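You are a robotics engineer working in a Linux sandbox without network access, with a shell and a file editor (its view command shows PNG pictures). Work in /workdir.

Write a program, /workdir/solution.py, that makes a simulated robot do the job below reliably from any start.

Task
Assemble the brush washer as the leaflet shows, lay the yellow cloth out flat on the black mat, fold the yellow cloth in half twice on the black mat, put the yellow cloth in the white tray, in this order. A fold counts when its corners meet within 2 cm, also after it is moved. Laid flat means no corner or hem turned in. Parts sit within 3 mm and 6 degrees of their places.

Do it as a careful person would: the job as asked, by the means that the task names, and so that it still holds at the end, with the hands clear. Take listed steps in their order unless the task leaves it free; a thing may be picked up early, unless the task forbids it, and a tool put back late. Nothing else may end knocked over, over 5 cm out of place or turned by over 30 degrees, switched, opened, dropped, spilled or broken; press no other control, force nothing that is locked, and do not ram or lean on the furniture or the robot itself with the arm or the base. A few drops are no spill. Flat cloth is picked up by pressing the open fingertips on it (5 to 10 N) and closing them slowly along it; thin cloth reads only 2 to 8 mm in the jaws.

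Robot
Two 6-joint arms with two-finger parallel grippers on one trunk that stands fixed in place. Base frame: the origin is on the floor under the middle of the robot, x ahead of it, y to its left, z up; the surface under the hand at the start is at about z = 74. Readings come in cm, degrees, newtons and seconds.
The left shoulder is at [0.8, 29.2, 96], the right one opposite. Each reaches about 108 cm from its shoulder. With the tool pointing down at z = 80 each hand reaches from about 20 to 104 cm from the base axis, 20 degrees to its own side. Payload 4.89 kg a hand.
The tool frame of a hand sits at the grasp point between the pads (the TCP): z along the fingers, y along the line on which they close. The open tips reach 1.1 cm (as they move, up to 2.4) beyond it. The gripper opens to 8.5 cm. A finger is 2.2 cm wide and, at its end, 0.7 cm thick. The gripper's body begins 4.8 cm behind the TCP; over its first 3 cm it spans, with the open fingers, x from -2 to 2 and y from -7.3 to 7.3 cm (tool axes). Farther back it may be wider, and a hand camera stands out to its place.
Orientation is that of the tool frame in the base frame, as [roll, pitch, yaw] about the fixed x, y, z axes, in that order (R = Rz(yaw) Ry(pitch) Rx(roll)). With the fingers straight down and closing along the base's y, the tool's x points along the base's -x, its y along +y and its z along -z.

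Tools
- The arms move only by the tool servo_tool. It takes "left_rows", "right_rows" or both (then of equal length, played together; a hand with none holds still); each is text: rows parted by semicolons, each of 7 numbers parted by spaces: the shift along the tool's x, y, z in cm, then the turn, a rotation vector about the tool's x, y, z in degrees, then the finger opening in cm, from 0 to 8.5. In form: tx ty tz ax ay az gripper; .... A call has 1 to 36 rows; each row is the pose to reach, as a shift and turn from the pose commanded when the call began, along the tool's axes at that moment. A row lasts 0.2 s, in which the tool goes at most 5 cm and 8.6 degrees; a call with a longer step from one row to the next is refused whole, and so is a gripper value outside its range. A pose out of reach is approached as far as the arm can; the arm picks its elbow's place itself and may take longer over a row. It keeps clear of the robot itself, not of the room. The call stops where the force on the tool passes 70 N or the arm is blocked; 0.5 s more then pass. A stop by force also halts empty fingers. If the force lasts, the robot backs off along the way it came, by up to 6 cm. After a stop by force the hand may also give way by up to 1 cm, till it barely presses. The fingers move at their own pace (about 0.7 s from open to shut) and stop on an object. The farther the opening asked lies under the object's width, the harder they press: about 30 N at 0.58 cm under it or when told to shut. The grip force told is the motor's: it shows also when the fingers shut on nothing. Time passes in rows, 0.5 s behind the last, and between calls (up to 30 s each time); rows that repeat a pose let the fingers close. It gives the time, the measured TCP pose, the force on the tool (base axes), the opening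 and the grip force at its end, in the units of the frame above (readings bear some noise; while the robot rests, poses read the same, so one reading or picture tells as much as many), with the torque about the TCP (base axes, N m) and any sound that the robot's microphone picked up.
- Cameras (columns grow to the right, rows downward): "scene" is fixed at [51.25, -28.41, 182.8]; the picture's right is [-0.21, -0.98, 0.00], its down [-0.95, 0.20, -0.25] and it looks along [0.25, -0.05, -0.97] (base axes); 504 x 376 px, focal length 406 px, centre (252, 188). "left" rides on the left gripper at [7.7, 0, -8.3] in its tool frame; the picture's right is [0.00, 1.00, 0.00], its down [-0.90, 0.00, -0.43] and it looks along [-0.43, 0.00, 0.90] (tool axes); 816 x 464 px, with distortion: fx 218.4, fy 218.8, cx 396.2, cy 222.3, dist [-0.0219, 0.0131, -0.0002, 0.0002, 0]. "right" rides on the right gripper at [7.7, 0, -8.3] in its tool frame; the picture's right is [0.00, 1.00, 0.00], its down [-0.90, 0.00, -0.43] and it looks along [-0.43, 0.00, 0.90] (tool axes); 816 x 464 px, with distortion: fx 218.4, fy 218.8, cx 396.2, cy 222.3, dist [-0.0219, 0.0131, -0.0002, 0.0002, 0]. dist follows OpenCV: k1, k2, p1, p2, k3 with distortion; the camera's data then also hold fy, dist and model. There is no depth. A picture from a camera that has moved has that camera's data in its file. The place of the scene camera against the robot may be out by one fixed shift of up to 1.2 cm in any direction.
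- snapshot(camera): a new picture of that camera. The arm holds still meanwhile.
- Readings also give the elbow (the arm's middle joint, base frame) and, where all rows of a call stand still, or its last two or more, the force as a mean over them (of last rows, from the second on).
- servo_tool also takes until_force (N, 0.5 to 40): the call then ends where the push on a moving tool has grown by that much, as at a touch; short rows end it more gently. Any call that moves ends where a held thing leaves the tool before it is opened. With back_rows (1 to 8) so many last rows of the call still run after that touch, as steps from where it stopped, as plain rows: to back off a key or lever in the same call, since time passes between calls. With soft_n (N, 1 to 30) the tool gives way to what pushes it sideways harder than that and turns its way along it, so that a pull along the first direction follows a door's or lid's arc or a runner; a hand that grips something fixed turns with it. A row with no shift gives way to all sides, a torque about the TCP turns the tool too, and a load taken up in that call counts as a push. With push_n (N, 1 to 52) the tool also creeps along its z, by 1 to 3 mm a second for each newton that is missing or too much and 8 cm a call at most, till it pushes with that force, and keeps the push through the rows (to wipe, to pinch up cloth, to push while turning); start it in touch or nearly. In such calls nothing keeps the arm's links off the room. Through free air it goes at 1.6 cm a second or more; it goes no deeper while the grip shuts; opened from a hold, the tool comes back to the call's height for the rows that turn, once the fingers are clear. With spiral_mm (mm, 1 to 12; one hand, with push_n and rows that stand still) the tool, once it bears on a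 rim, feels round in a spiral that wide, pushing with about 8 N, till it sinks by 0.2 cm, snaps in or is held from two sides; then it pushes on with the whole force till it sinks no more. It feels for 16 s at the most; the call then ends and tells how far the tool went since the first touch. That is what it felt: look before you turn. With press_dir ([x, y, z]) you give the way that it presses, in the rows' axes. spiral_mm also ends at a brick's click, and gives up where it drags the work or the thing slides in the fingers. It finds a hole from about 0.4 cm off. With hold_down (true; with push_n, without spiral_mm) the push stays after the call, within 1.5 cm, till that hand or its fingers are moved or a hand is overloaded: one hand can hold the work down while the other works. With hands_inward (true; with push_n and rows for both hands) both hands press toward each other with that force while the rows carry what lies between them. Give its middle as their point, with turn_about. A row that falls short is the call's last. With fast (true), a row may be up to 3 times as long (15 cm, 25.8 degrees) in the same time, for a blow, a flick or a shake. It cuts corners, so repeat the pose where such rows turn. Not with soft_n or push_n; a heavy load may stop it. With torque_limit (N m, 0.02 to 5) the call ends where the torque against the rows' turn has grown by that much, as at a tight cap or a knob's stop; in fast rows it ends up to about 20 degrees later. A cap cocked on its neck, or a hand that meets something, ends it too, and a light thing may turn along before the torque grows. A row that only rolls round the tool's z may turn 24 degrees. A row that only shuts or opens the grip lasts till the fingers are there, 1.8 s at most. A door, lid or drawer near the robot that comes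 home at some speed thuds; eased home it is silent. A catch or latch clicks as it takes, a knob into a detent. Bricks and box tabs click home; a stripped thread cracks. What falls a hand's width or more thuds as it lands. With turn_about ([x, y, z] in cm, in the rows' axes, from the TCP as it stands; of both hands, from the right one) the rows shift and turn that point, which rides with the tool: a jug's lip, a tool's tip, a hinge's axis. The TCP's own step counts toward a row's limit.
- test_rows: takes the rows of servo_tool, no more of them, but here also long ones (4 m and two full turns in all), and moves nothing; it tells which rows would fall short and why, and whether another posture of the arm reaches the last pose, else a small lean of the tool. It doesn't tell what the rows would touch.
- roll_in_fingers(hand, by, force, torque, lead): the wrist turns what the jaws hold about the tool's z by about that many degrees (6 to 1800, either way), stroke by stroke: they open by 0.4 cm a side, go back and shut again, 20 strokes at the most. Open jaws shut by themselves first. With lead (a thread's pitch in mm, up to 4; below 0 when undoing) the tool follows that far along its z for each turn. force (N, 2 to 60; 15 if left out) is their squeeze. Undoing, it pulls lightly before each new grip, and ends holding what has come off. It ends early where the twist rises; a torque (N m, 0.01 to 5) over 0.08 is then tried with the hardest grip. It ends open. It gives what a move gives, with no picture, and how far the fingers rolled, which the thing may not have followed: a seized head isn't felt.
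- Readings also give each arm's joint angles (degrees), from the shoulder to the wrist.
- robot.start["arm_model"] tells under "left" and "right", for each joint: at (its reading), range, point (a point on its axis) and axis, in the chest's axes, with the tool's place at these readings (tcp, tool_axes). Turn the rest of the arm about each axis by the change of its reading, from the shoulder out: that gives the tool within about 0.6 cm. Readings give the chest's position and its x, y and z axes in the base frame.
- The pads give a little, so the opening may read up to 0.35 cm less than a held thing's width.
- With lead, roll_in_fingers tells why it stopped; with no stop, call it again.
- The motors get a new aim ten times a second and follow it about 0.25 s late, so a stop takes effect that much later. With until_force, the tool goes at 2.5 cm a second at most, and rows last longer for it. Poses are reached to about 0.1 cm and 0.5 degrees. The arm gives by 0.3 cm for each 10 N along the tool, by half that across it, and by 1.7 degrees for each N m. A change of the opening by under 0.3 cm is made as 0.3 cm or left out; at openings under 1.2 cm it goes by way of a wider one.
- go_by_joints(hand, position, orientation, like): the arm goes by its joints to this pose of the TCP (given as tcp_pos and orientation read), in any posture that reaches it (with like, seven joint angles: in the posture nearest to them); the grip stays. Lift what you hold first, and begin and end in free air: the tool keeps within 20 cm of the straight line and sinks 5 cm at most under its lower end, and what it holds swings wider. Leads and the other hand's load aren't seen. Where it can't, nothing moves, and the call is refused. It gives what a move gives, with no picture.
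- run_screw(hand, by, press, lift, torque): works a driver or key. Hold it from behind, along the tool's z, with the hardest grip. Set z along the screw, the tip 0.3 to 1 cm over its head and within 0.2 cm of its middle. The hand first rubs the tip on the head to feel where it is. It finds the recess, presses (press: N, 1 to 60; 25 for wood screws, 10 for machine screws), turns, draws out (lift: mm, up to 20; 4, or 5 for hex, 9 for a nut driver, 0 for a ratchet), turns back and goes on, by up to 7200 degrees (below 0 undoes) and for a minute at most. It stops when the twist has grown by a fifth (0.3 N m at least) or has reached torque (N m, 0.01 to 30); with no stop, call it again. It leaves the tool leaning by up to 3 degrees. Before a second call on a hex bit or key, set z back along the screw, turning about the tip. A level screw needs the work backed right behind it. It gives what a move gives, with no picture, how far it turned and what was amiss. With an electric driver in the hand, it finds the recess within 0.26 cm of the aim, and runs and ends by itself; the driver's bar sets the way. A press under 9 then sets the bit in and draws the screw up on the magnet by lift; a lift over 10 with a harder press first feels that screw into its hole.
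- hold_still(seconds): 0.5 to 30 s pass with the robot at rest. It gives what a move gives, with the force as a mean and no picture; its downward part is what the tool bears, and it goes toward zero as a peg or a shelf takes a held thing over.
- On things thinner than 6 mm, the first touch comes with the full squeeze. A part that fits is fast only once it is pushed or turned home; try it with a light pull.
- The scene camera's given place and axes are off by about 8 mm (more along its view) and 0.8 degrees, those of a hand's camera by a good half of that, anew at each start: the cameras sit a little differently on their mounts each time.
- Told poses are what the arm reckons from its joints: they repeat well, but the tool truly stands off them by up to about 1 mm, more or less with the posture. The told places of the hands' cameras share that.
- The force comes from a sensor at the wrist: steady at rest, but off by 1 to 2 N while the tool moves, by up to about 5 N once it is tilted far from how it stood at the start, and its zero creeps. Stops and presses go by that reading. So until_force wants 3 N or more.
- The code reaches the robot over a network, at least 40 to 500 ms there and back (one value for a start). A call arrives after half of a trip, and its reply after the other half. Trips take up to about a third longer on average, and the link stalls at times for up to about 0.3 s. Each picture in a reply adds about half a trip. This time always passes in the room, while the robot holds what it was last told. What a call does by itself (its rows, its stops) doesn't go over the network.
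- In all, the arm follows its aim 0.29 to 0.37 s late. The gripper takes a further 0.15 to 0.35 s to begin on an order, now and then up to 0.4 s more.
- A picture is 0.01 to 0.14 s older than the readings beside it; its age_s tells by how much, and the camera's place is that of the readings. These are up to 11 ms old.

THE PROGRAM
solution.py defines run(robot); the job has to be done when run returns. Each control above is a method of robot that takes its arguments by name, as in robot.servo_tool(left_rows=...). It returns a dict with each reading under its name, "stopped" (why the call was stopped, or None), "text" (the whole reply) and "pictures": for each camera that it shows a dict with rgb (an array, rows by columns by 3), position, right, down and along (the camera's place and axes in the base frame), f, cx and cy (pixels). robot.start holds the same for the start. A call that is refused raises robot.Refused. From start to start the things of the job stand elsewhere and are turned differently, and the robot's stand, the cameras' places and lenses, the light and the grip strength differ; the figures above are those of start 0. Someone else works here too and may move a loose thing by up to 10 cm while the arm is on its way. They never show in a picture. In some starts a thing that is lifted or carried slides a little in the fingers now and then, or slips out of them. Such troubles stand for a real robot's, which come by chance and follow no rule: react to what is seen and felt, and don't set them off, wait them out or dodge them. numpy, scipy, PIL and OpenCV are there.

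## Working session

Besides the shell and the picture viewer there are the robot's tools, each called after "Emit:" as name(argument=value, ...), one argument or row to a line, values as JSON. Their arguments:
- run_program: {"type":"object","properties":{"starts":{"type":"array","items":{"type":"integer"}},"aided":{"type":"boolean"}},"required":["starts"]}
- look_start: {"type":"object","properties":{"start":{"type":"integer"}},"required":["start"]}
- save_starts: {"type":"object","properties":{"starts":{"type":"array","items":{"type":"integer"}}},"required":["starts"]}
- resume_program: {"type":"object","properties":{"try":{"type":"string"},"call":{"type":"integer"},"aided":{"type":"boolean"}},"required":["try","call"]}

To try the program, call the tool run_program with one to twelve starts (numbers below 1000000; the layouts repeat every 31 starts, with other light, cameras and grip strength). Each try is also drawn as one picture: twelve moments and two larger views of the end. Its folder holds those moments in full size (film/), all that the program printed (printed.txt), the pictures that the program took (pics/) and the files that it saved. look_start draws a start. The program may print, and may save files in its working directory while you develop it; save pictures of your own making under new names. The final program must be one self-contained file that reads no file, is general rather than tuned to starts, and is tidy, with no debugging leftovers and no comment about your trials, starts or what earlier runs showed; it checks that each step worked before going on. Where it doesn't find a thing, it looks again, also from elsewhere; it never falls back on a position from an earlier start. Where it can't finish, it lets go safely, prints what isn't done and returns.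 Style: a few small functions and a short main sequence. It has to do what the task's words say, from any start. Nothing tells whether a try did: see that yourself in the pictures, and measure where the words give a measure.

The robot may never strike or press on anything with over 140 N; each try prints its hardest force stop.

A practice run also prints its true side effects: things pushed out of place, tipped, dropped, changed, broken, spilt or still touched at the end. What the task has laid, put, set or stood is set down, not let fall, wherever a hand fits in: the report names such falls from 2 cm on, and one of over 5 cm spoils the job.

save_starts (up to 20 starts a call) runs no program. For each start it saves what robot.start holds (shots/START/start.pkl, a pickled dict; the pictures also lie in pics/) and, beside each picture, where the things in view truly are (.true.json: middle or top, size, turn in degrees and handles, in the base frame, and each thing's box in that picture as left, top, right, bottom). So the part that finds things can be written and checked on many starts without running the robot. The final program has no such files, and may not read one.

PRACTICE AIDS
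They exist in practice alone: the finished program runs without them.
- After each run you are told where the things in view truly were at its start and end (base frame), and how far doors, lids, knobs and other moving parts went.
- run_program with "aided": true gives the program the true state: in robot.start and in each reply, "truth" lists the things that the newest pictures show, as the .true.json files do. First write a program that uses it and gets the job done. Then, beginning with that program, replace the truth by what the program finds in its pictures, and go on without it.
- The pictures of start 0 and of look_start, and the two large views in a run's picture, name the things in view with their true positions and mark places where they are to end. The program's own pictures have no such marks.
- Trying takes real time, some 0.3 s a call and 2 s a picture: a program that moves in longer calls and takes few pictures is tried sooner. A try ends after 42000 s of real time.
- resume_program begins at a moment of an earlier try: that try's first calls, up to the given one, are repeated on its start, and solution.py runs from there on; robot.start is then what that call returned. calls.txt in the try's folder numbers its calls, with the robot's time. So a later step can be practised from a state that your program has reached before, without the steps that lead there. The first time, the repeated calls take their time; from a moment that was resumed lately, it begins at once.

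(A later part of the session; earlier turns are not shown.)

```bash
cd /workdir; cat src/60_cloth.py
```

```text
# ---------------------------------------------------------------- spreading, folding and carrying the cloth

HANG = 31
CORNER_PINCH = (0.8, 4.2)
END_PINCH = (-1, 3.6)


def inward_at(shape, corner):
    """The heading from a point of the outline into the cloth that lies round it."""
    ring = np.array([unit(heading) for heading in range(0, 360, 4)])
    outline = shape.points[:, :2].astype(np.float32)
    return heading_of(sum(v for v in ring if cv2.pointPolygonTest(outline, (corner + 5 * v)[:2].tolist(), False) > 0))


def pair(left, right, twists):
    """Both hands with their tips at two points; the cameras face outward, turned by the twists."""
    axis = heading_of(right - left)
    return {LEFT: Pose(left, axis + 180 - twists[0]), RIGHT: Pose(right, axis + twists[1])}


class Cloth:
    """The steps with the cloth. It is laid by drawing it up over the table's near edge, which smooths it."""

    def __init__(self, rig, mat):
        self.rig, self.mat = rig, at_height(mat, MAT_Z)
        self.near, self.left = mat[0] - MAT_SIZE[0] / 2, mat[1] + MAT_SIZE[1] / 2

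    def look(self, centre=None, z=MAT_Z + 0.15):
        centre = self.mat + (-3, 2, 0) if centre is None else centre
        self.rig.travel({LEFT: Pose(self.mat + (-20, 44, 24), 110, opening=4),
                         RIGHT: Pose(centre + (7, 0, 25), 180, (-8, 0, 0), 8.5)})
        return Shape(silhouette(self.rig.look(RIGHT), centre, 28, z))

    def check_held(self, hands=HANDS):
        if min(map(self.rig.width, hands)) < 0.09:
            raise Failed('the cloth slipped out of the fingers')

    def span(self):
        return apart(self.rig.pose(LEFT).tip, self.rig.pose(RIGHT).tip)

    def abreast(self, x, y, z, span, twists):
        left = np.array([self.near + x, y, MAT_Z + z])
        return {hand: sideways(hand, pose, 1.2) for hand, pose in pair(left, left - (0, span, 0), twists).items()}

    def hang(self, y, span):
        """Lift the held edge and swing it round till the cloth hangs from hands that are side by side."""
        left, right = self.rig.pose(LEFT), self.rig.pose(RIGHT)
        axis = heading_of(right.tip - left.tip)
        twists = np.array([wrap(axis + 180 - left.heading), wrap(right.heading - axis)])
        square, ways = 180 * np.round(twists / 180), []
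        for share in np.linspace(0, 1, 5):
            tip = at_height(left.tip + (np.array([self.near + 7, y, 0]) - left.tip) * share, MAT_Z + HANG - 14 * (1 - share))
            ways.append(pair(tip, tip + span * unit(axis + wrap(-90 - axis) * share), twists + (square - twists) * share))
        self.rig.go(*ways, step=3)
        self.check_held()
        return square

    def spread(self, grips):
        """Hang the cloth from two grips, pull its top edge taut and lay it on the mat."""
        rig, inset = self.rig, 0.7 * grips[LEFT].inner
        y, end = self.left - 2.5 - inset, CLOTH + 1.8 - inset
        pinch_pair(rig, grips)
        square = self.hang(y, np.clip(self.span(), 15, CLOTH - 2 * inset - 2))
        rig.go({RIGHT: rig.pose(RIGHT).moved((0, self.span() - 31, 0))}, step=0.4, until_force=3)
        span = self.span() - 0.5
        ways = [(-9, HANG, 0), (-9, 8, 0), (11.5, 4, -30), (end - 3, 2.5, -45), (end, 0.7, -45)]
        rig.go(*(self.abreast(x, y, z, span, square + twist) for x, z, twist in ways), step=2.5)
        let_go(rig, {LEFT: 45, RIGHT: -45}, grips[LEFT].inner + 0.8, push_n=5)

    def fetch(self, corner, inward):
        """With the right hand, draw a corner that the left hand cannot pinch upright nearer to it."""
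        pinch(self.rig, {RIGHT: Grip(RIGHT, corner, inward, 230, 3, 6.5)})
        goal = self.rig.pose(RIGHT).but(tip=(self.near + 8, self.left - 9, MAT_Z + 0.7))
        self.rig.go({RIGHT: goal.moved(2 * UP)}, {RIGHT: goal}, step=2.5)
        let_go(self.rig, {RIGHT: inward + 180}, 7.3, push_n=5)

    def open_out(self, shape):
        """Spread the cloth from two neighbouring corners of its outline."""
        if shape.area < 0.5 * CLOTH ** 2:
            left, right = extreme(shape.points, 125), extreme(shape.points, 235)
        else:
            left, right = shape.tips[[0, 3]]
        if not reaches(LEFT, Pose(left + CORNER_PINCH[1] * unit(inward_at(shape, left)) + 2 * UP, 90)):
            return self.fetch(left, inward_at(shape, left))
        axis = heading_of(right - left)
        self.spread({LEFT: Grip(LEFT, left, inward_at(shape, left), axis + 180, *CORNER_PINCH),
                     RIGHT: Grip(RIGHT, right, inward_at(shape, right), axis + 360, *CORNER_PINCH)})

    def flatten(self):
        """Spread the cloth, edge after edge, till its outline is the whole square; returns that outline."""
        for _ in range(5):
            try:
                shape = self.look()
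                if shape.area > 0.95 * CLOTH ** 2 and shape.sides.min() > CLOTH - 0.8:
                    if shape.missing.max() > 0.7:
                        for k in np.flatnonzero(shape.missing > 0.7):
                            iron(self.rig, shape.corners[k], shape.outward[k])
                        shape = self.look()
                    if shape.missing.max() < 1.2:
                        return shape
                self.open_out(shape)
            except Failed as problem:
                print('Trying again:', problem)
                self.put_down()
        raise Failed('the cloth is not laid out flat')

    def put_down(self):
        """Lower whatever the hands still hold onto the mat and let go."""
        rig = self.rig
        holding = {hand: rig.pose(hand) for hand in HANDS if rig.opening[hand] == 0}
        if any(pose.tip[2] > MAT_Z + 4 or pose.tip[0] < self.near for pose in holding.values()):
            for x, z in ((-9, 12), (22, 2)):
                rig.go({hand: Pose((self.near + x, pose.tip[1], MAT_Z + z), 90 if hand == LEFT else 270, pose.lean)
                        for hand, pose in holding.items()}, step=2.5)
        if holding:
            let_go(rig, {hand: rig.pose(hand).heading + (-90 if hand == LEFT else 90) for hand in holding}, 4)

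    def first_fold(self, shape):
        """Lift the cloth by the middles of its side edges, so that it hangs doubled, and lay it down like that."""
        rig, (left, right) = self.rig, (shape.corners[[0, 1]] + shape.corners[[3, 2]]) / 2
        axis = heading_of(right - left)
        pinch(rig, {LEFT: Ridge(LEFT, left, axis, 90), RIGHT: Ridge(RIGHT, right, axis + 180, 270)})
        span = self.span() - 0.2
        rig.go({hand: rig.pose(hand).moved(13 * UP) for hand in HANDS}, step=2)
        ways = [(-7, 17), (-7, 6), (8, 4), (14, 1.8), (15, 0.9)]
        rig.go(*(self.abreast(x, self.left - 5, z, span, (0, 0)) for x, z in ways), step=2.2)
        self.check_held()
        let_go(rig, {LEFT: 0, RIGHT: 0}, 3.5)
        return self.look()

    def second_fold(self, shape):
        """Hang the strip by its right end, lay its lower half, and bring the held end back onto the other."""
        rig, (near, far) = self.rig, shape.corners[1:3]
        grip = Grip(RIGHT, (near + far) / 2, heading_of(far - near) + 90, 180, *END_PINCH, layers=2, corner=False)
        pinch(rig, {RIGHT: grip})
        inset, start = grip.inner, rig.pose(RIGHT).tip
        half = CLOTH / 2 - inset
        ways = [(7, HANG), (-11, HANG), (-11, 9), (10, 6), (CLOTH - inset - 2.5, 6), (1.4 * half + inset, 0.8 * half),
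                (0.9 * half + inset, 0.85 * half), (0.55 * half + inset, 0.68 * half + 0.6),
                (0.3 * half + inset, 0.46 * half + 0.6)]
        rig.go({RIGHT: rig.pose(RIGHT).moved(8 * unit(grip.inward) + 16 * UP)},
               *({RIGHT: Pose((self.near + 2.3 + x, start[1] + 4, MAT_Z + z), 90)} for x, z in ways), step=2.2, settle=2)
        self.check_held([RIGHT])
        corner, turn = self.hem()
        goal = Pose(corner + 0.97 * inset * unit(turn) + apart(near, far) / 2 * unit(turn - 90), turn + 90)
        rig.go({RIGHT: goal.moved((0.7, 0, 2.4))}, {RIGHT: goal.moved(UP)}, step=1)
        self.smooth(goal.tip - inset * unit(turn), turn + 180, inset)
        return self.look(goal.tip + (4, 0, 0), MAT_Z + 0.5)

    def smooth(self, point, outward, inset):
        let_go(self.rig, {RIGHT: outward}, inset + 0.8, push_n=5)
        iron(self.rig, point, outward, 4)

    def hem(self):
        """The near left corner of the half that is laid already, and the heading along which that half lies."""
        place = at_height((self.near + 3, self.rig.pose(RIGHT).tip[1] + 3), 0)
        points = silhouette(self.rig.look(RIGHT), place, 9, MAT_Z + 2 * LAYER)
        corner = extreme(points, 135)
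        edge = straight_edge(points, corner, corner - (0, 9, 0))
        return corner, np.clip(wrap(heading_of(edge), 180), -8, 8)

    def find_tray(self):
        middle = self.mat + (0, -36, 0)
        views = [self.rig.look_from(RIGHT, middle + offset, heading)
                 for offset, heading in (((6, 3, 24), 180), ((-3, 3, 24), 100), ((-8, 3, 24), 20))]
        confidence, position, rotation = find_part(TRAY, views, middle[:2] - (16, 10), middle[:2] + (16, 12))
        if confidence < 0.4:
            raise Failed('the white tray was not found')
        return position, wrap(heading_of(rotation.apply(unit(0))), 90)

    def to_tray(self, shape):
        """Lift the folded cloth by the middle of its last fold and draw it over the tray's near rim."""
        rig, (tray, turn) = self.rig, self.find_tray()
        grip = Grip(RIGHT, shape.corners[2:].mean(0), shape.turn + 180, 90, -1, 4, layers=4, corner=False)
        pinch(rig, {RIGHT: grip}, 0.33)
        size = shape.sides[[1, 3]].mean()
        tail, end = size - grip.inner, size / 2 - grip.inner
        ways = [(end - tail - 6, tail + 5), (end - tail - 4, tail - 2), (end - 6, 5), (end - 1, 2), (end, 0.8)]
        ways = [{RIGHT: Pose(tray + s * unit(turn) + (z + 0.4) * UP, turn + 90, 16 * unit(turn - 90))} for s, z in ways]
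        rig.go({RIGHT: rig.pose(RIGHT).moved(5 * unit(grip.inward) + (tail + 1) * UP)}, ways[0], step=3, settle=1)
        rig.go(*ways[1:], step=1.5)
        let_go(rig, {RIGHT: turn}, 4.5)
        return self.look(tray + (-3, 5, 0), MAT_Z + 0.7)

    def pat(self, shape):
        """Press the stack of corners down."""
        rig, place = self.rig, shape.corners[0] - 2 * unit(shape.outward[0])
        rig.travel({RIGHT: Pose(place + 2.5 * UP, shape.outward[0] - 90, 12 * unit(-90))})
        rig.play({RIGHT: [rig.pose(RIGHT)] * 4}, push_n=8)
        return self.look(shape.corners.mean(0) + (-3, 5, 0), MAT_Z + 0.7)
```

```bash
cd /workdir; cat dev/trC.py dev/expC.py dev/spy.py; cat dev/lg.sh; cat dev/ids.txt | head -20
```

```text
def CC(): return np.array(SPY.truth['yellow cloth']['own_corners'])
def near_c(rig, h, r=6.5):
    p = rig.pose(h); t = p.rotation.inv().apply(CC() - p.tip); return ' '.join('c%d%s' % (i, (t[i]*[1, 1, -1]).round(1)) for i in np.argsort(np.linalg.norm(t, axis=1)) if np.linalg.norm(t[i]) < r)
def snap(rig, hands, tag):
    old, SPY.tag = SPY.tag, tag
    for h in hands: rig.look(h)
    SPY.tag = old
LOADS = {}
_load_on = load_on
def load_on(rig, grip, unloaded):
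    r = _load_on(rig, grip, unloaded); LOADS.setdefault(grip.hand, []).append('%.2f:%.1f' % (grip.rise, r)); grip.z = rig.pose(grip.hand).tip[2] - MAT_Z + shortfall(grip.opening); grip.f = (rig.wrench(grip.hand) - unloaded)[0, 2]
    return r if LEVEL[0] or grip.layers > 1 or grip.opening > grip.inner else 0.0
def _pinched(r, rig, grips):
    snap(rig, grips, 'up'); s = ' | '.join('%s w%.2f %s (%s z%.2f f%.0f l%.0f)' % (h[0], rig.width(h), near_c(rig, h, 6.5 if g.corner else 10), ' '.join(LOADS[h]), g.z, g.f, np.linalg.norm(g.lean)) for h, g in grips.items()); LOADS.clear(); return s
trace(None, 'pinch_once', _pinched, 'pinch')
trace(Cloth, 'fetch', lambda *a: '')
trace(Cloth, 'hem', lambda r, c: '%s %.1f' % ((r[0] - CC()[np.linalg.norm(CC() - r[0], axis=1).argmin()]).round(1), r[1]), 'hem')
def cstate():
    t = SPY.truth['yellow cloth']; C = CC(); D = np.linalg.norm(C[:, None] - C, axis=2); s = 'z %s' % (C[:, 2]-74.2).round(1)
    if D.max() < 15: s += ' SPREAD %.1f xy %.1f %s' % (D.max(), np.linalg.norm((C[:, None] - C)[..., :2], axis=2).max(), (C - C.mean(0))[:, :2].round(1).tolist())
    elif t['lies_open'] < 0.62 and np.sort(D, 1)[:, 1].max() < 7: s += ' PAIRS ' + ' '.join('%d-%d%s %.1f' % (i, j, (C[i] - C[j]).round(1), D[i, j]) for i in np.argsort(-C[:, 1]) for j in range(4) if i != j and D[i, j] < 7 and (C[i, 2], i) > (C[j, 2], j))
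    return s
def _look(r, c, *a):
    t = SPY.truth['yellow cloth']; C = CC(); s = 'open %.2f area %.2f' % (t['lies_open'], r.area/CLOTH**2)
    if r.area > 0.85*CLOTH**2:
        i = np.linalg.norm(C[None]-r.corners[:, None], axis=2).argmin(1)
        return s + ' sides %s miss %s true %s z %s %s' % (r.sides.round(1), r.missing.round(1), np.array([(r.corners[k]-C[i[k]])@unit(r.outward[k]) for k in range(4)]).round(1), (C[i, 2]-74.2).round(1), i)
    st = cstate(); return s + (' sides %s ' % r.sides.round(1) if 'P' in st else ' ') + st
trace(Cloth, 'look', _look)
trace(Cloth, 'find_tray', lambda r, c: err((TRAY, r[0], spin(r[1]))))
trace(None, 'iron', None, 'iron')
_let_go = let_go
def let_go(rig, outward, widest, **k):
    empty = all(rig.width(h) < 0.09 for h in outward)
    if not empty and widest < 8: snap(rig, outward, 'laid')
    C0 = CC(); t0 = {h: rig.pose(h).tip for h in outward}; _let_go(rig, outward, widest, **k)
    if empty: return
    snap(rig, outward, 'rel' if widest < 8 else 'ironed'); C = CC()
    f = lambda C, h, a: ' '.join('%.1f,%.1f,%.1f' % ((C[i]-t0[h])@unit(a), (C[i]-t0[h])@unit(a+90), C[i][2]-MAT_Z) for i in np.argsort(np.linalg.norm(C0-t0[h], axis=1)) if np.linalg.norm(C0[i]-t0[h]) < 8)
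    print('   rel' if widest < 8 else '   iron', cstate() if np.ptp(C, axis=0).max() < 12 else ' | '.join(f(C0, h, a) + ' => ' + f(C, h, a) for h, a in outward.items()))
IDS = {(55.55, -46.67): 0, (54.51, -36.67): 1, (50.33, -39.41): 2, (47.46, -45.64): 3, (56.71, -42.7): 4, (50.77, -34.02): 5, (55.85, -49.9): 6, (51.98, -31.47): 7, (46.14, -41.3): 8, (45.78, -39.68): 9, (56.0, -43.11): 10, (51.79, -47.34): 11, (51.53, -35.71): 12, (60.54, -41.65): 13, (45.21, -40.57): 14, (54.87, -40.4): 15, (54.32, -34.05): 16, (54.67, -48.61): 17, (60.04, -39.74): 18, (59.01, -53.14): 19, (49.53, -37.92): 20, (67.39, -44.08): 21, (46.09, -39.29): 22, (62.82, -40.17): 23, (65.5, -46.33): 24, (48.57, -41.22): 25, (63.52, -48.58): 26, (49.42, -46.97): 27, (55.46, -54.61): 28, (46.75, -38.52): 29, (54.51, -39.17): 30}
def sid(robot): return min(IDS.items(), key=lambda k: np.hypot(*(np.array(k[0])-robot.start['right_tcp_pos'][:2])))[1]
STARTS = [2, 3, 4, 6, 10, 13, 14, 20, 21, 24, 25, 30]; LEVEL = [True]
def run(robot):
    global SPY, CORNER_PINCH, END_PINCH; SPY = Spy(robot); rig = Rig(SPY); k = STARTS.index(sid(robot))
    CORNER_PINCH = [(-1, 3.2), (0.8, 4.2), (2, 5.5)][k % 3]; LEVEL[0] = k % 2 == 0; END_PINCH = (-1, 3.2 if k < 6 else 4.2); print('VARIANT', CORNER_PINCH, LEVEL, END_PINCH)
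    try:
        mat, views = survey(rig); cloth = Cloth(rig, mat)
        try: shape = cloth.flatten()
        except Failed as e: print('GAVE UP', e); shape = cloth.look()
        if shape.area > 0.9*CLOTH**2: shape = cloth.first_fold(shape); shape = cloth.second_fold(shape); shape = cloth.to_tray(shape); cloth.pat(shape)
    except Failed as e: print('GAVE UP', e)
    except Exception: print('CRASH', traceback.format_exc()[-400:])


# ======== development harness ========
import builtins, pickle, time, traceback
np.set_printoptions(precision=2, suppress=True, linewidth=220)
_f = open('log.txt', 'w')
def print(*a): builtins.print(*a, file=_f, flush=True)
NAMES = {'base': 'brush washer base', 'tank': 'rinsing tank', 'plate': 'scrubbing plate', 'rest': 'notched brush rest', 'tray': 'white tray', 'cloth': 'yellow cloth'}
class Spy:
    def __init__(s, robot):
        s.robot, s.start, s.Refused, s.k, s.n, s.truth, s.tag, s.t, s.rig = robot, robot.start, robot.Refused, 0, 0, {}, 'start', 0, None; s.take(robot.start); s.n = 0
    def take(s, r):
        s.n += 1; s.t = r.get('time_s', s.t)
        for t in r.get('truth', []):
            if 'centre' in t: s.truth[t['name']] = t
        return r
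    def servo_tool(s, **kw):
        r = s.take(s.robot.servo_tool(**kw))
        if 'spiral_mm' in kw: print('   spiral:', r['text'][:0], [l for l in r['text'].split('\n') if 'spiral' in l or 'felt' in l][:2], r['stopped'])
        elif r['stopped'] and 'as was asked' not in r['stopped']: print('   STOP #%d' % s.n, r['stopped'][:110])
        return r
    def snapshot(s, camera):
        r = s.take(s.robot.snapshot(camera=camera)); pic = r['pictures'][camera]; name = '%03d_%s_%s' % (s.k, s.tag, camera[0]); s.k += 1
        cv2.imwrite(name + '.jpg', pic['rgb'][:, :, ::-1], [cv2.IMWRITE_JPEG_QUALITY, 97]); d = {k: v for k, v in pic.items() if k != 'rgb'}
        d.update(truth=dict(s.truth), cloth=s.truth.get('yellow cloth'), mount=s.rig.mounts[camera].copy(), call=s.n, tip=s.rig.pose(camera).tip, readings={k: v for k, v in s.rig.readings.items() if k.startswith(('left', 'right'))})
        pickle.dump(d, open(name + '.pkl', 'wb')); return r
def err(thing):
    t = SPY.truth.get(NAMES[thing[0].name])
    if not t: return thing[0].name + ' ?'
    c = thing[1] + thing[2].apply([0, 0, thing[0].size[2]/2])
    return '%s%s %.1f t%s' % (thing[0].name, c - t['centre'], wrap(heading_of(thing[2].apply(unit(0))) - t['yaw'], thing[0].symmetry), t['tilt'])
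def trace(owner, name, after=None, tag=None):
    f = getattr(owner, name) if owner else globals()[name]
    def g(*a, **k):
        old = SPY.tag; SPY.tag = tag or (name.replace('_', '') if tag is None else old)
        try: r = f(*a, **k)
        except Failed as e: print('#%d t%.0f %s FAILED %s' % (SPY.n, SPY.t, name, str(e)[:120])); raise
        finally: SPY.tag = old
        if after:
            try: print('#%d t%.0f %s' % (SPY.n, SPY.t, name), after(r, *a))
            except Exception: print('trace error', name, traceback.format_exc()[-200:])
        return r
    setattr(owner, name, g) if owner else globals().__setitem__(name, g)
_init = Rig.__init__
def _rig(s, robot): _init(s, robot); SPY.rig = s
Rig.__init__ = _rig
def fit_report():
    T = SPY.truth; b = T.get(NAMES['base']); out = []
    for part in (TANK, PLATE, REST):
        t = T.get(NAMES[part.name])
        if b and t: out.append('%s%s %.0f t%s' % (part.name, spin(-b['yaw']).apply(np.subtract(t['centre'], b['centre'])) + [0, 0, 1.1 - part.size[2]/2] - SEATS[part][0], wrap(t['yaw'] - b['yaw'], part.symmetry), t['tilt']))
    return ' '.join(out)
#!/bin/bash
# lg.sh run starts...
r=$1; shift
for s in "$@"; do echo "== $s"; cat runs/${r}_start$s/log.txt; done | sed -E "s/array//g; s/np.float64//g; s/'//g; s/  +/ /g; s/\[ /[/g; s/ \]/]/g; s/([^0-9])0\./\1./g; s/ t0\b//g"
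IDS = {(55.55, -46.67): 0, (54.51, -36.67): 1, (50.33, -39.41): 2, (47.46, -45.64): 3, (56.71, -42.7): 4, (50.77, -34.02): 5, (55.85, -49.9): 6, (51.98, -31.47): 7, (46.14, -41.3): 8, (45.78, -39.68): 9, (56.0, -43.11): 10, (51.79, -47.34): 11, (51.53, -35.71): 12, (60.54, -41.65): 13, (45.21, -40.57): 14, (54.87, -40.4): 15, (54.32, -34.05): 16, (54.67, -48.61): 17, (60.04, -39.74): 18, (59.01, -53.14): 19, (49.53, -37.92): 20, (67.39, -44.08): 21, (46.09, -39.29): 22, (62.82, -40.17): 23, (65.5, -46.33): 24, (48.57, -41.22): 25, (63.52, -48.58): 26, (49.42, -46.97): 27, (55.46, -54.61): 28, (46.75, -38.52): 29, (54.51, -39.17): 30}
def sid(robot): return min(IDS.items(), key=lambda k: np.hypot(*(np.array(k[0])-robot.start['right_tcp_pos'][:2])))[1]
```

```bash
cd /workdir; cat dev/src_011/50_cloth.py
```

```text
# ---------------------------------------------------------------- handling the cloth

LAYER = 0.22
HANG = 31


class Grip:
    """A pinch `depth` in from a point of the cloth's outline: a corner, or a place on a straight edge."""

    def __init__(self, point, inward, away, corner=True, depth=3.2, least=0.09, tilt=0):
        self.point, self.inward, self.corner, self.depth, self.least, self.tilt = point, inward, corner, depth, least, tilt
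        self.camera = max((inward + 90, inward - 90), key=lambda heading: unit(heading) @ away)

    def pose(self, height, opening):
        middle = self.point + unit(self.inward) * (self.depth - opening / 2)
        return Pose(at_height(middle, MAT_Z + height), self.camera, self.tilt * unit(self.inward), opening)

    def seen(self, view):
        """The grip's point as a close view shows it."""
        points = silhouette(view, self.point, 8)
        along, across = (abs((points - self.point) @ unit(self.inward + turn)) for turn in (0, 90))
        points = points[(along < 2.5) & (across < (1.8 if self.corner else 0.3))]
        if not len(points):
            raise Failed('the cloth has moved')
        return extreme(points, self.inward + 180)


def corner_grips(shape, left, right):
    """Grips at two corners of the outline, each heading into the cloth that lies round it."""
    grips = {}
    for hand, corner, away in ((LEFT, left, left - right), (RIGHT, right, right - left)):
        ring = corner + 5 * np.array([unit(heading) for heading in range(0, 360, 4)])
        inside = [cv2.pointPolygonTest(shape.points[:, :2].astype(np.float32), p[:2].tolist(), False) > 0 for p in ring]
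        grips[hand] = Grip(corner, heading_of(ring[inside].sum(0) - sum(inside) * corner), away)
    return grips


def pinch_once(rig, grips):
    """Press the open fingertips on the cloth, sweep the outer one up to the inner one, and lift a little."""
    opening = max(grip.depth for grip in grips.values()) + 1
    rig.travel({hand: grip.pose(6, opening) for hand, grip in grips.items()})
    for hand, grip in grips.items():
        grip.point = grip.seen(rig.look(hand))
    rig.go({hand: grip.pose(1.0 + grip.tilt / 8, opening) for hand, grip in grips.items()})
    rig.play({hand: [rig.pose(hand)] * 2 for hand in grips}, push_n=7)
    for _ in range(3):
        opening = min(rig.width(hand) for hand in grips)
        steps = [*np.arange(opening - 0.45, 1.15, -0.45), 0, 0, 0]
        if not rig.play({hand: [rig.pose(hand).moved(unit(grip.inward) * max(opening - max(w, 0.4), 0) / 2).but(opening=w)
                                for w in steps] for hand, grip in grips.items()}, push_n=7):
            break
    for _ in range(3):
        if not rig.play({hand: [rig.pose(hand).but(tip=at_height(rig.pose(hand).tip, MAT_Z + z)) for z in (0.8, 1.6)]
                         for hand in grips}):
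            break


def pinch(rig, grips):
    for _ in range(3):
        pinch_once(rig, grips)
        grips = {hand: grip for hand, grip in grips.items() if rig.width(hand) < grip.least}
        if not grips:
            return
        release(rig, {hand: grip.inward + 180 for hand, grip in grips.items()})
        for grip in grips.values():
            grip.depth += 0.4
    raise Failed('the cloth could not be pinched up')


def pinch_pair(rig, grips):
    """Pinch with both hands: at once if they have room, else the nearer first, which then leans aside."""
    if apart(grips[LEFT].point, grips[RIGHT].point) > 26:
        return pinch(rig, grips)
    first, second = sorted(HANDS, key=lambda hand: grips[hand].point[0])
    rig.travel({second: PARKED[second]})
    pinch(rig, {first: grips[first]})
    rig.go({first: rig.pose(first).but(lean=24 * unit(heading_of(grips[second].point - grips[first].point)))})
    pinch(rig, {second: grips[second]})


def release(rig, outward, layers=None, reach=3.2):
    """Open the outer finger; given the layers under it, also stroke the corner flat with the inner one."""
    held = {hand: rig.pose(hand) for hand in outward}

    def at(ahead, z, opening):
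        return {hand: pose.but(tip=at_height(pose.tip + unit(outward[hand]) * (ahead + opening / 2), z or pose.tip[2]),
                               opening=opening) for hand, pose in held.items()}

    rig.go(*(at(-0.15, None, opening) for opening in (1.3, 2.1, 2.9, 3.7)))
    if layers:
        top = MAT_Z + layers * LAYER
        rig.go(at(-0.15, top + 0.4, 3.7), at(reach - 1.5, top + 0.3, 3.7), step=0.6)
        rig.play({hand: [rig.pose(hand)] * 3 for hand in outward}, push_n=4)
    rig.go({hand: rig.pose(hand).moved(6 * UP + 0.5 * unit(outward[hand])) for hand in outward}, step=2)


def pair(left, right, twists, vee=0):
    """Both hands with their tips at two points; the cameras face outward, turned by the twists toward the cloth."""
    axis = heading_of(right - left)
    return {LEFT: Pose(left, axis + 180 - twists[0], vee * unit(axis)),
            RIGHT: Pose(right, axis + twists[1], -vee * unit(axis))}


def twists_of(rig):
    left, right = rig.pose(LEFT), rig.pose(RIGHT)
    axis = heading_of(right.tip - left.tip)
    return np.array([wrap(axis + 180 - left.heading), wrap(right.heading - axis)])


class Cloth:
    """The steps with the cloth. It is laid by drawing it up over the table's near edge, which smooths it."""

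    def __init__(self, rig, mat):
        self.rig, self.mat = rig, at_height(mat, MAT_Z)
        self.near, self.left = mat[0] - MAT_SIZE[0] / 2, mat[1] + MAT_SIZE[1] / 2

    def look(self, centre=None, z=MAT_Z + 0.15):
        centre = self.mat + (-3, 2, 0) if centre is None else centre
        self.rig.travel({LEFT: Pose(self.mat + (-20, 44, 24), 110, opening=4),
                         RIGHT: Pose(centre + (7, 0, 25), 180, (-8, 0, 0), 8.5)})
        return Shape(silhouette(self.rig.look(RIGHT), centre, 28, z))

    def check_held(self):
        if min(map(self.rig.width, HANDS)) < 0.09:
            raise Failed('the cloth slipped out of the fingers')

    def abreast(self, x, y, z, span, twist, vee=0):
        left = np.array([x, y, MAT_Z + z])
        return pair(left, left - (0, span, 0), np.broadcast_to(twist, 2), vee)

    def hang(self, y, span, vee=0):
        """Lift the held edge and swing it round till the cloth hangs from hands that are side by side."""
        start, twists = self.rig.pose(LEFT).tip, twists_of(self.rig)
        axis = heading_of(self.rig.pose(RIGHT).tip - start)
        ways = []
        for share in np.linspace(0, 1, 5):
            left = at_height(start + (np.array([self.near + 7, y, 0]) - start) * share, MAT_Z + 17 + (HANG - 17) * share)
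            ways.append(pair(left, left + span * unit(axis + wrap(-90 - axis) * share), twists * (1 - share), vee))
        self.rig.go(*ways, step=3)
        self.check_held()

    def span(self):
        return apart(self.rig.pose(LEFT).tip, self.rig.pose(RIGHT).tip)

    def spread(self, grips):
        """Hang the cloth from two grips, pull its top edge taut and lay it on the mat."""
        rig, y = self.rig, self.left - 4.5
        pinch_pair(rig, grips)
        self.hang(y, np.clip(self.span(), 15, 23))
        rig.go({RIGHT: rig.pose(RIGHT).moved((0, self.span() - 31, 0))}, step=0.4, until_force=3)
        span = self.span() - 0.5
        ways = [(-9, HANG, 0), (-9, 8, 0), (11.5, 4, -30), (24.5, 2.5, -45), (27.5, 0.6, -45)]
        rig.go(*(self.abreast(self.near + x, y, z, span, twist) for x, z, twist in ways), step=2.5)
        release(rig, {LEFT: 45, RIGHT: -45}, 1)

    def fetch(self, grip):
        """Draw a corner that the left hand cannot pinch upright toward it with the right hand."""
        grip = Grip(grip.point, grip.inward, -unit(90))
        pinch(self.rig, {RIGHT: grip})
        goal = self.rig.pose(RIGHT).but(tip=(self.near + 5, self.left - 7, MAT_Z + 1.6))
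        self.rig.go({RIGHT: goal.moved(UP * 1.5)}, {RIGHT: goal.moved(-UP)}, step=2.5)
        release(self.rig, {RIGHT: grip.inward + 180}, 1)

    def flatten(self):
        """Spread the cloth, edge after edge, till its outline is the whole square; returns that outline."""
        for _ in range(9):
            shape = self.look()
            if shape.area > 0.95 * CLOTH ** 2 and shape.diagonals.min() > 39.8 and shape.sides.min() > 27.5:
                return shape
            if shape.area < 0.5 * CLOTH ** 2:
                grips = corner_grips(shape, extreme(shape.points, 125), extreme(shape.points, 235))
            else:
                grips = corner_grips(shape, shape.corners[0], shape.corners[3])
            try:
                if np.linalg.norm(suited(LEFT, grips[LEFT].pose(0, 0)).lean) > 2:
                    self.fetch(grips[LEFT])
                else:
                    self.spread(grips)
            except Failed as problem:
                print('Trying again:', problem)
                self.put_down()
        raise Failed('the cloth is not laid out flat')

    def put_down(self):
        """Lower whatever the hands still hold onto the mat and let go."""
        rig = self.rig
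        holding = {hand: rig.pose(hand) for hand in HANDS if rig.opening[hand] == 0}
        if any(pose.tip[2] > MAT_Z + 4 or pose.tip[0] < self.near for pose in holding.values()):
            for x, z in ((-9, 12), (22, 2)):
                rig.go({hand: Pose((self.near + x, pose.tip[1], MAT_Z + z), 90 if hand == LEFT else 270, pose.lean)
                        for hand, pose in holding.items()}, step=2.5)
        if holding:
            release(rig, {hand: rig.pose(hand).heading + (-90 if hand == LEFT else 90) for hand in holding})

    def fold(self, grips, length, layers, y, vee):
        """Hang the cloth by one end, lay its lower half, and bring the held corners back onto the hem's corners."""
        rig, x, half = self.rig, self.near + 1.8, length / 2 - 2.2
        pinch_pair(rig, grips)
        span, twists = self.span(), np.array([45 * grips[hand].corner for hand in HANDS])
        self.hang(y, span, vee)
        ways = [(-11, HANG, 0), (-11, 9, 0), (10, 6, 0), (length - 4.7, 6, 0), (1.4 * half + 2.2, 0.8 * half, 0.45),
                (0.9 * half + 2.2, 0.85 * half, 0.7), (0.55 * half + 2.2, 0.68 * half + 0.6, 1),
                (0.3 * half + 2.2, 0.46 * half + 0.6, 1)]
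        rig.go(*(self.abreast(x + s, y, z, span, twists * share, vee) for s, z, share in ways), step=2.2, settle=2)
        self.check_held()
        outward = {LEFT: 180 - twists[0], RIGHT: 180 + twists[1]}
        self.land(grips, outward, twists, vee, layers)

    def hem_corners(self, layers):
        corners = {}
        for hand, heading in ((LEFT, 135), (RIGHT, 225)):
            place = at_height((self.near + 2, self.rig.pose(hand).tip[1]), 0) + 2 * unit(heading) * (0, 1, 0)
            corners[hand] = extreme(silhouette(self.rig.look(hand), place, 6, MAT_Z + layers * LAYER), heading)
        return corners

    def land(self, grips, outward, twists, vee, layers):
        corners = self.hem_corners(layers)
        tips = {hand: corners[hand] - unit(outward[hand]) * 0.95 * grips[hand].depth for hand in HANDS}
        if not grips[LEFT].corner:
            tips[LEFT][1] = tips[RIGHT][1] + self.span()
        self.rig.go(*(pair(tips[LEFT] + shift, tips[RIGHT] + shift, twists, vee)
                      for shift in ((0.7, 0, 2.2), (0, 0, 0.4 + layers * LAYER))), step=1)
        release(self.rig, outward, 2 * layers)

    def first_fold(self, shape):
        left, right = shape.corners[:2]
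        grips = {LEFT: Grip(left, shape.turn - 45, left - right), RIGHT: Grip(right, shape.turn + 45, right - left)}
        self.fold(grips, CLOTH, 1, self.left - 4, 0)
        return self.look()

    def second_fold(self, shape):
        near, far = shape.corners[[0, 3]]
        grips = {LEFT: Grip(far - 1.6 * unit(shape.turn), shape.turn - 90, far - near, corner=False),
                 RIGHT: Grip(near, shape.turn - 45, near - far)}
        self.fold(grips, CLOTH, 2, self.left - 8, 13)
        return self.look(self.mat + (-10, 8, 0), MAT_Z + 0.5)

    def find_tray(self):
        middle = self.mat + (0, -36, 0)
        views = [self.rig.look_from(RIGHT, middle + offset, heading)
                 for offset, heading in (((6, 3, 24), 180), ((-3, 3, 24), 100), ((-8, 3, 24), 20))]
        confidence, position, rotation = find_part(TRAY, views, middle[:2] - (16, 10), middle[:2] + (16, 12))
        if confidence < 0.4:
            raise Failed('the white tray was not found')
        return position, wrap(heading_of(rotation.apply(unit(0))), 90)

    def to_tray(self, shape):
        """Lift the folded cloth by the middle of its last fold and draw it over the tray's near rim."""
        rig, (tray, turn) = self.rig, self.find_tray()
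        grip = Grip(shape.corners[2:].mean(0), shape.turn + 180, unit(90), corner=False, depth=4, least=0.33, tilt=4)
        pinch(rig, {RIGHT: grip})
        size = shape.sides[[1, 3]].mean()
        tail, end = size - grip.depth, size / 2 - grip.depth
        ways = [(end - tail - 6, tail + 5), (end - tail - 4, tail - 2), (end - 6, 5), (end - 1, 2), (end, 0.8)]
        ways = [{RIGHT: Pose(tray + s * unit(turn) + (z + 0.4) * UP, turn + 90, 16 * unit(turn - 90))} for s, z in ways]
        rig.go({RIGHT: rig.pose(RIGHT).moved(5 * unit(grip.inward) + (tail + 1) * UP)}, ways[0], step=3, settle=1)
        rig.go(*ways[1:], step=1.5)
        release(rig, {RIGHT: turn})
        return self.look(tray + (-3, 5, 0), MAT_Z + 0.7)
```

```bash
cd /workdir; cat src/30_assembly.py; nproc; free -g
```

```text
# ---------------------------------------------------------------- assembling the washer

SEATS = {TANK: ((-2.0, 0, 1.0), 1.2), PLATE: ((-2.0, 0, 1.3), 4.1), REST: ((3.33, 0, 1.0), 1.2)}
GRIPS = {BASE: [((0, 0, -0.2), 0, 6.8), ((3.1, 0, 1.1), 90, 4.8)],
         TANK: [((0, 0, 1.7), 0, 5.4), ((0, 0, 1.7), 90, 5.4)],
         PLATE: [((0, 0, 3.6), 0, 1.6), ((0, 0, 3.6), 90, 0.6)],
         REST: [((0, 0, 1.9), 90, 1.4), ((0, 0, 1.6), 0, 5.4)]}
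SURE = 0.56
HOVER = 2.0


def hand_balls(pose):
    """Centres and radii of balls that fill the fingers (the first twelve), the gripper's body and the camera."""
    half, sides = pose.opening / 2, (-1, 1)
    end = FINGER - 0.018 * pose.opening ** 2
    balls = [(0.75 * x, y * (half + 0.35), end - z, 0.35) for x in sides for y in sides for z in (0.35, 1.7, 3.2)]
    balls += [(0, y * (half + 1.2), end - 5, 1.3) for y in sides] + [(0, y * (half / 2 + 3.2), -6.8, 2) for y in sides]
    balls = np.array(balls + [(0, 0, -6.8, 2), (0, 0, -12, 4.2), (7.7, 0, -9.3, 2.8)])
    return pose.tcp + pose.rotation.apply(balls[:, :3]), balls[:, 3]


def gap(points, radii, things):
    return min([(part.distance(r.inv().apply(points - p)) - radii).min() for part, p, r in things], default=9)


def outline(part, position, rotation):
    return position + rotation.apply(part.edges)


def carrying(thing, pose, goal):
    """The pose in which a hand that has the thing at `pose` has it at the goal."""
    turn = goal[2] * thing[2].inv()
    return Pose.of(goal[1] + turn.apply(pose.tcp - thing[1]), turn * pose.rotation, pose.opening)


def carried(thing, pose, then):
    """Where a thing held at `pose` is once the hand is at `then`."""
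    turn = then.rotation * pose.rotation.inv()
    return thing[0], then.tcp + turn.apply(thing[1] - pose.tcp), turn * thing[2]


class Washer:
    """The washer's parts, each as (part, position, rotation), and the steps that put them together."""

    def __init__(self, rig, mat, views):
        self.rig, self.mat, self.things, self.seated, self.base_ready = rig, mat, {}, [], False
        self.last_seen = dict.fromkeys(PARTS, mat[:2] + (0, 26))
        self.low, self.high = mat[:2] + (-26, 10), mat[:2] + (21.5, 54)
        for part in (TANK, REST, BASE, PLATE):
            self.sight(part, views, self.low, self.high)

    def besides(self, part):
        return [thing for thing in self.things.values() if thing[0] is not part]

    def sight(self, part, views, low, high):
        confidence, position, rotation = find_part(part, views, low, high, self.besides(part))
        if confidence > SURE:
            self.things[part] = (part, position, rotation)
        return confidence > SURE

    def refit(self, thing, views, span=0.3):
        """How well the views bear out the thing's pose, and the thing in the pose that they show."""
        support, position, rotation = fit_edges(thing[0], views, *thing[1:], span, self.besides(thing[0]))
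        return support, (thing[0], position, rotation)

    def views_of(self, place):
        hand = LEFT if place[1] > self.mat[1] + 33 else RIGHT
        place = np.minimum(at_height(place, FREE_Z), (self.mat[0] + 10, 99, 199))
        return [self.rig.look_from(hand, place, heading) for heading in ((70, 200) if hand == LEFT else (150, 280))]

    def search(self, part, near):
        """Look for a loose part, first near a place and then all over the table."""
        for place in [near[:2]] + [self.mat[:2] + offset for offset in ((-10, 32), (8, 32), (-10, 18), (8, 18), (0, 44))]:
            if self.sight(part, self.views_of(place), np.maximum(place - 15, self.low), np.minimum(place + 15, self.high)):
                return
        raise Failed(f'the {part.name} was not found')

    def seats(self, part):
        _, position, rotation = self.things[BASE]
        return [(part, position + rotation.apply(SEATS[part][0]), rotation * spin(turn))
                for turn in range(0, 360, part.symmetry)]

    def free_spots(self, part):
        """The best free places on the table, in easy reach and out of the way of the work on the mat."""
        def cost(spot):
            room = min([gap(outline(*spot), 0, self.besides(part))]
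                       + [gap(outline(*thing), 0, [spot]) for thing in self.besides(part)])
            x, y = spot[1][:2] - self.mat[:2]
            return abs(x + 9) / 12 + max(36 - y, 0) / 2 - min(room, 3.5) + 9 * (room < 1.5)

        spots = sorted(((part, at_height(self.mat[:2] + (x, y), TABLE_Z), spin(turn)) for x in range(-14, 8, 3)
                        for y in (29, 33, 37, 41) for turn in range(0, 360, 45)), key=cost)
        return [spot for spot in spots[:12] if cost(spot) < cost(spots[0]) + 0.7]

    def trouble(self, hand, pose, part, place):
        """How awkward a pose is for a hand that has the part at a place."""
        if not (reaches(hand, pose) and reaches(hand, pose.moved(8 * UP))):
            return np.inf
        points, radii = hand_balls(pose)
        room = min(gap(points, radii, self.besides(part)), (points[12:, 2] - radii[12:]).min() - TABLE_Z - 1)
        behind = (points[:, 0] + radii).max() - max(self.high[0] - 3, place[0] + 3)
        return np.linalg.norm(pose.lean) / 10 + 10 * max(0.7 - room, 0) ** 2 + 30 * (room < 0) + max(behind, 0)

    def plan(self, part, goals):
        """The handiest way to take the part to one of the goals: (hand, grasp, width, goal)."""
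        thing, best = self.things[part], (25, None)
        for rank, (point, turn, width) in enumerate(GRIPS[part]):
            for hand, side, lean in itertools.product(HANDS, (0, 180), range(-40, 41, 4)):
                heading = heading_of(thing[2].apply(unit(turn + side)))
                grasp = Pose(thing[1] + thing[2].apply(point) + unit(heading) * np.radians(lean), heading,
                             lean * unit(heading), min(width + 2, 8.5))
                cost = 2 * rank + self.trouble(hand, grasp, part, thing[1]) + arm_at(hand, grasp)[0] / 100
                for goal in goals if cost < best[0] else ():
                    release = carrying(thing, grasp, goal).but(opening=width + 0.8)
                    total = cost + self.trouble(hand, release, part, goal[1]) + (goal[2] * thing[2].inv()).magnitude() / 5
                    if total < best[0]:
                        best = (total, (hand, grasp, width, goal))
        if best[1] is None:
            raise Failed(f'no hand can get at the {part.name}')
        return best[1]

    def pick(self, part, hand, grasp, width):
        """Look once more from just above, then grip the part; returns it as it is held."""
        rig, before = self.rig, self.things[part]
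        rig.travel({hand: grasp.but(tip=at_height(grasp.tip, TABLE_Z + 7.5)), other(hand): PARKED[other(hand)]})
        support, (_, position, _) = self.refit(before, [rig.look(hand)])
        if support < SURE:
            raise Failed(f'the {part.name} has moved')
        shift = (position - before[1]) / 2
        if rig.go({hand: grasp.moved(shift)}, until_force=8):
            raise Failed(f'the fingers met something at the {part.name}')
        rig.play({hand: [rig.pose(hand).but(opening=max(width + extra, 0)) for extra in (0.7, 0.3, -0.1, -0.7, -0.7)]})
        if not -0.35 < rig.width(hand) - width < 0.2:
            raise Failed(f'the {part.name} was not gripped')
        return part, before[1] + shift, before[2]

    def carry(self, hand, thing, goal, height):
        """Carry the thing, as low as the other parts allow, to that height over its goal; returns it there."""
        start = suited(hand, self.rig.pose(hand))
        end = suited(hand, carrying(thing, start, goal).moved(height * UP))
        obstacles = self.besides(thing[0])
        for z in np.arange(end.tip[2], end.tip[2] + 9):
            way = [pose.but(tip=at_height(pose.tip, z)) for pose in (start, end)]
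            poses = [way[0].toward(way[1], share) for share in np.linspace(0.1, 0.9, 17)]
            swept = np.vstack([outline(*carried(thing, start, pose)) for pose in poses])
            if min(gap(*hand_balls(pose), obstacles) for pose in poses) > 0.75 and gap(swept, 0, obstacles) > HOVER - 0.3:
                break
        self.rig.go(*({hand: pose} for pose in way + [end]), step=2)
        return carried(thing, start, self.rig.pose(hand))

    def touch_down(self, hand, pose, drop):
        """Go to the pose and down from there till something bears; returns the height of that touch."""
        self.rig.go({hand: pose}, step=1.5)
        self.rig.go({hand: pose.moved(-drop * UP)}, step=0.3, until_force=4)
        return self.bearing_height(hand)

    def bearing_height(self, hand):
        return self.rig.pose(hand).tip[2] + 0.006 * self.rig.readings[hand + '_ft_force'][2]

    def insert(self, hand, thing, goal):
        """Feel the rim first, since the part may have slid in the fingers; then sink it by the hole's depth."""
        rig, depth = self.rig, SEATS[thing[0]][1]
        above = carrying(thing, rig.pose(hand), goal).moved((depth + HOVER) * UP)
        rim = self.touch_down(hand, above.moved(self.things[BASE][2].apply([0.6, 0.5, 0])), HOVER + 0.9)
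        if rim < above.tip[2] - HOVER - 0.5:
            raise Failed('the base is not where it was')
        rig.go({hand: rig.pose(hand).moved(0.7 * UP)})
        level = self.touch_down(hand, above.but(tip=at_height(above.tip, rim + 0.6)), depth + 1.2)
        press = dict(press_dir=above.rotation.inv().apply(-UP).round(3).tolist(), push_n=15)
        if rim - level < depth - 0.3:
            rig.play({hand: [rig.pose(hand)] * 3}, spiral_mm=4, **press)
        rig.play({hand: [rig.pose(hand)] * 4}, **press)
        if abs(rim - self.bearing_height(hand) - depth) > 0.4:
            raise Failed(f'the {thing[0].name} did not go home')

    def set_down(self, hand, thing, goal):
        thing = self.carry(hand, thing, goal, HOVER)
        self.touch_down(hand, self.rig.pose(hand), HOVER + 1.5)

    def let_go(self, hand, opening):
        self.rig.set_opening(hand, min(opening, 8.5))
        pose = self.rig.pose(hand)
        self.rig.go({hand: pose.but(tip=at_height(pose.tip, FREE_Z))}, step=2)

    def move(self, part, goals):
        """Take the part to one of the goals; a part that will not go in is put back on the table."""
        rig, (hand, grasp, width, goal) = self.rig, self.plan(part, goals)
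        held = None
        try:
            held, grasp = self.pick(part, hand, grasp, width), rig.pose(hand)
            if part is BASE:
                self.set_down(hand, held, goal)
            else:
                self.insert(hand, self.carry(hand, held, goal, SEATS[part][1] + HOVER), goal)
                self.seated.append(part)
            self.things[part] = goal
        except Failed:
            if held and rig.width(hand) > width - 0.35:
                rig.go({hand: rig.pose(hand).moved(HOVER * UP)})
                self.set_down(hand, carried(held, grasp, rig.pose(hand)), held)
            del self.things[part]
            self.last_seen[part] = rig.pose(hand).tip
            raise
        finally:
            self.let_go(hand, width + 0.8 if held else grasp.opening)

    def inspect(self):
        """Look at the base, wherever it is now, and note which parts are in their seats."""
        place = self.things[BASE][1]
        views = self.views_of(place)
        for part in self.seated:
            self.things[part] = self.seats(part)[0]
        support, self.things[BASE] = self.refit(self.things[BASE], views, 0.6)
        if support < SURE:
            self.relocate(place, views)
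        self.things[BASE] = self.refit(self.things[BASE], views, 0.2)[1]
        for part in list(self.seated):
            support, self.things[part] = self.refit(self.seats(part)[0], views, 0.15)
            if support < SURE - 0.1:
                self.seated.remove(part)
                self.last_seen[part] = self.things.pop(part)[1]

    def relocate(self, place, views):
        """Find a base that has been moved, by itself or else by the tank that sits in it."""
        for part in [BASE] + self.seated:
            del self.things[part]
        for _, position, turn in match_pattern(TANK, views, place - 13, place + 13, TABLE_Z + 1)[:TANK in self.seated]:
            _, position, rotation = fit_edges(TANK, views, position, spin(turn), 0.6)
            self.things[TANK] = (TANK, position, rotation)
            bases = [(BASE, position - r.apply(SEATS[TANK][0]), r) for r in (rotation * spin(90 * k) for k in range(4))]
            self.things[BASE] = max((self.refit(base, views) for base in bases), key=lambda fit: fit[0])[1]
        if BASE not in self.things and not self.sight(BASE, views, place - 13, place + 13):
            self.search(BASE, place)

    def next_step(self):
        """Do the next step of the leaflet; returns whether none is left."""
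        for part in (TANK, REST, BASE, PLATE):
            if part not in self.things:
                self.search(part, self.last_seen[part])
        x, y = self.things[BASE][1][:2] - self.mat[:2]
        if not self.base_ready and not (y > 36 and x < 6):
            self.move(BASE, self.free_spots(BASE))
        self.base_ready = True
        self.inspect()
        for part in SEATS:
            if part not in self.seated:
                if part in self.things:
                    self.move(part, self.seats(part))
                return False
        return True

    def assemble(self):
        for _ in range(14):
            try:
                if self.next_step():
                    return
            except Failed as problem:
                print('Trying again:', problem)
        raise Failed('the brush washer is not fully assembled')
2
               total        used        free      shared  buff/cache   available
Mem:               3           0           3           0           0           3
Swap:              0           0           0
```

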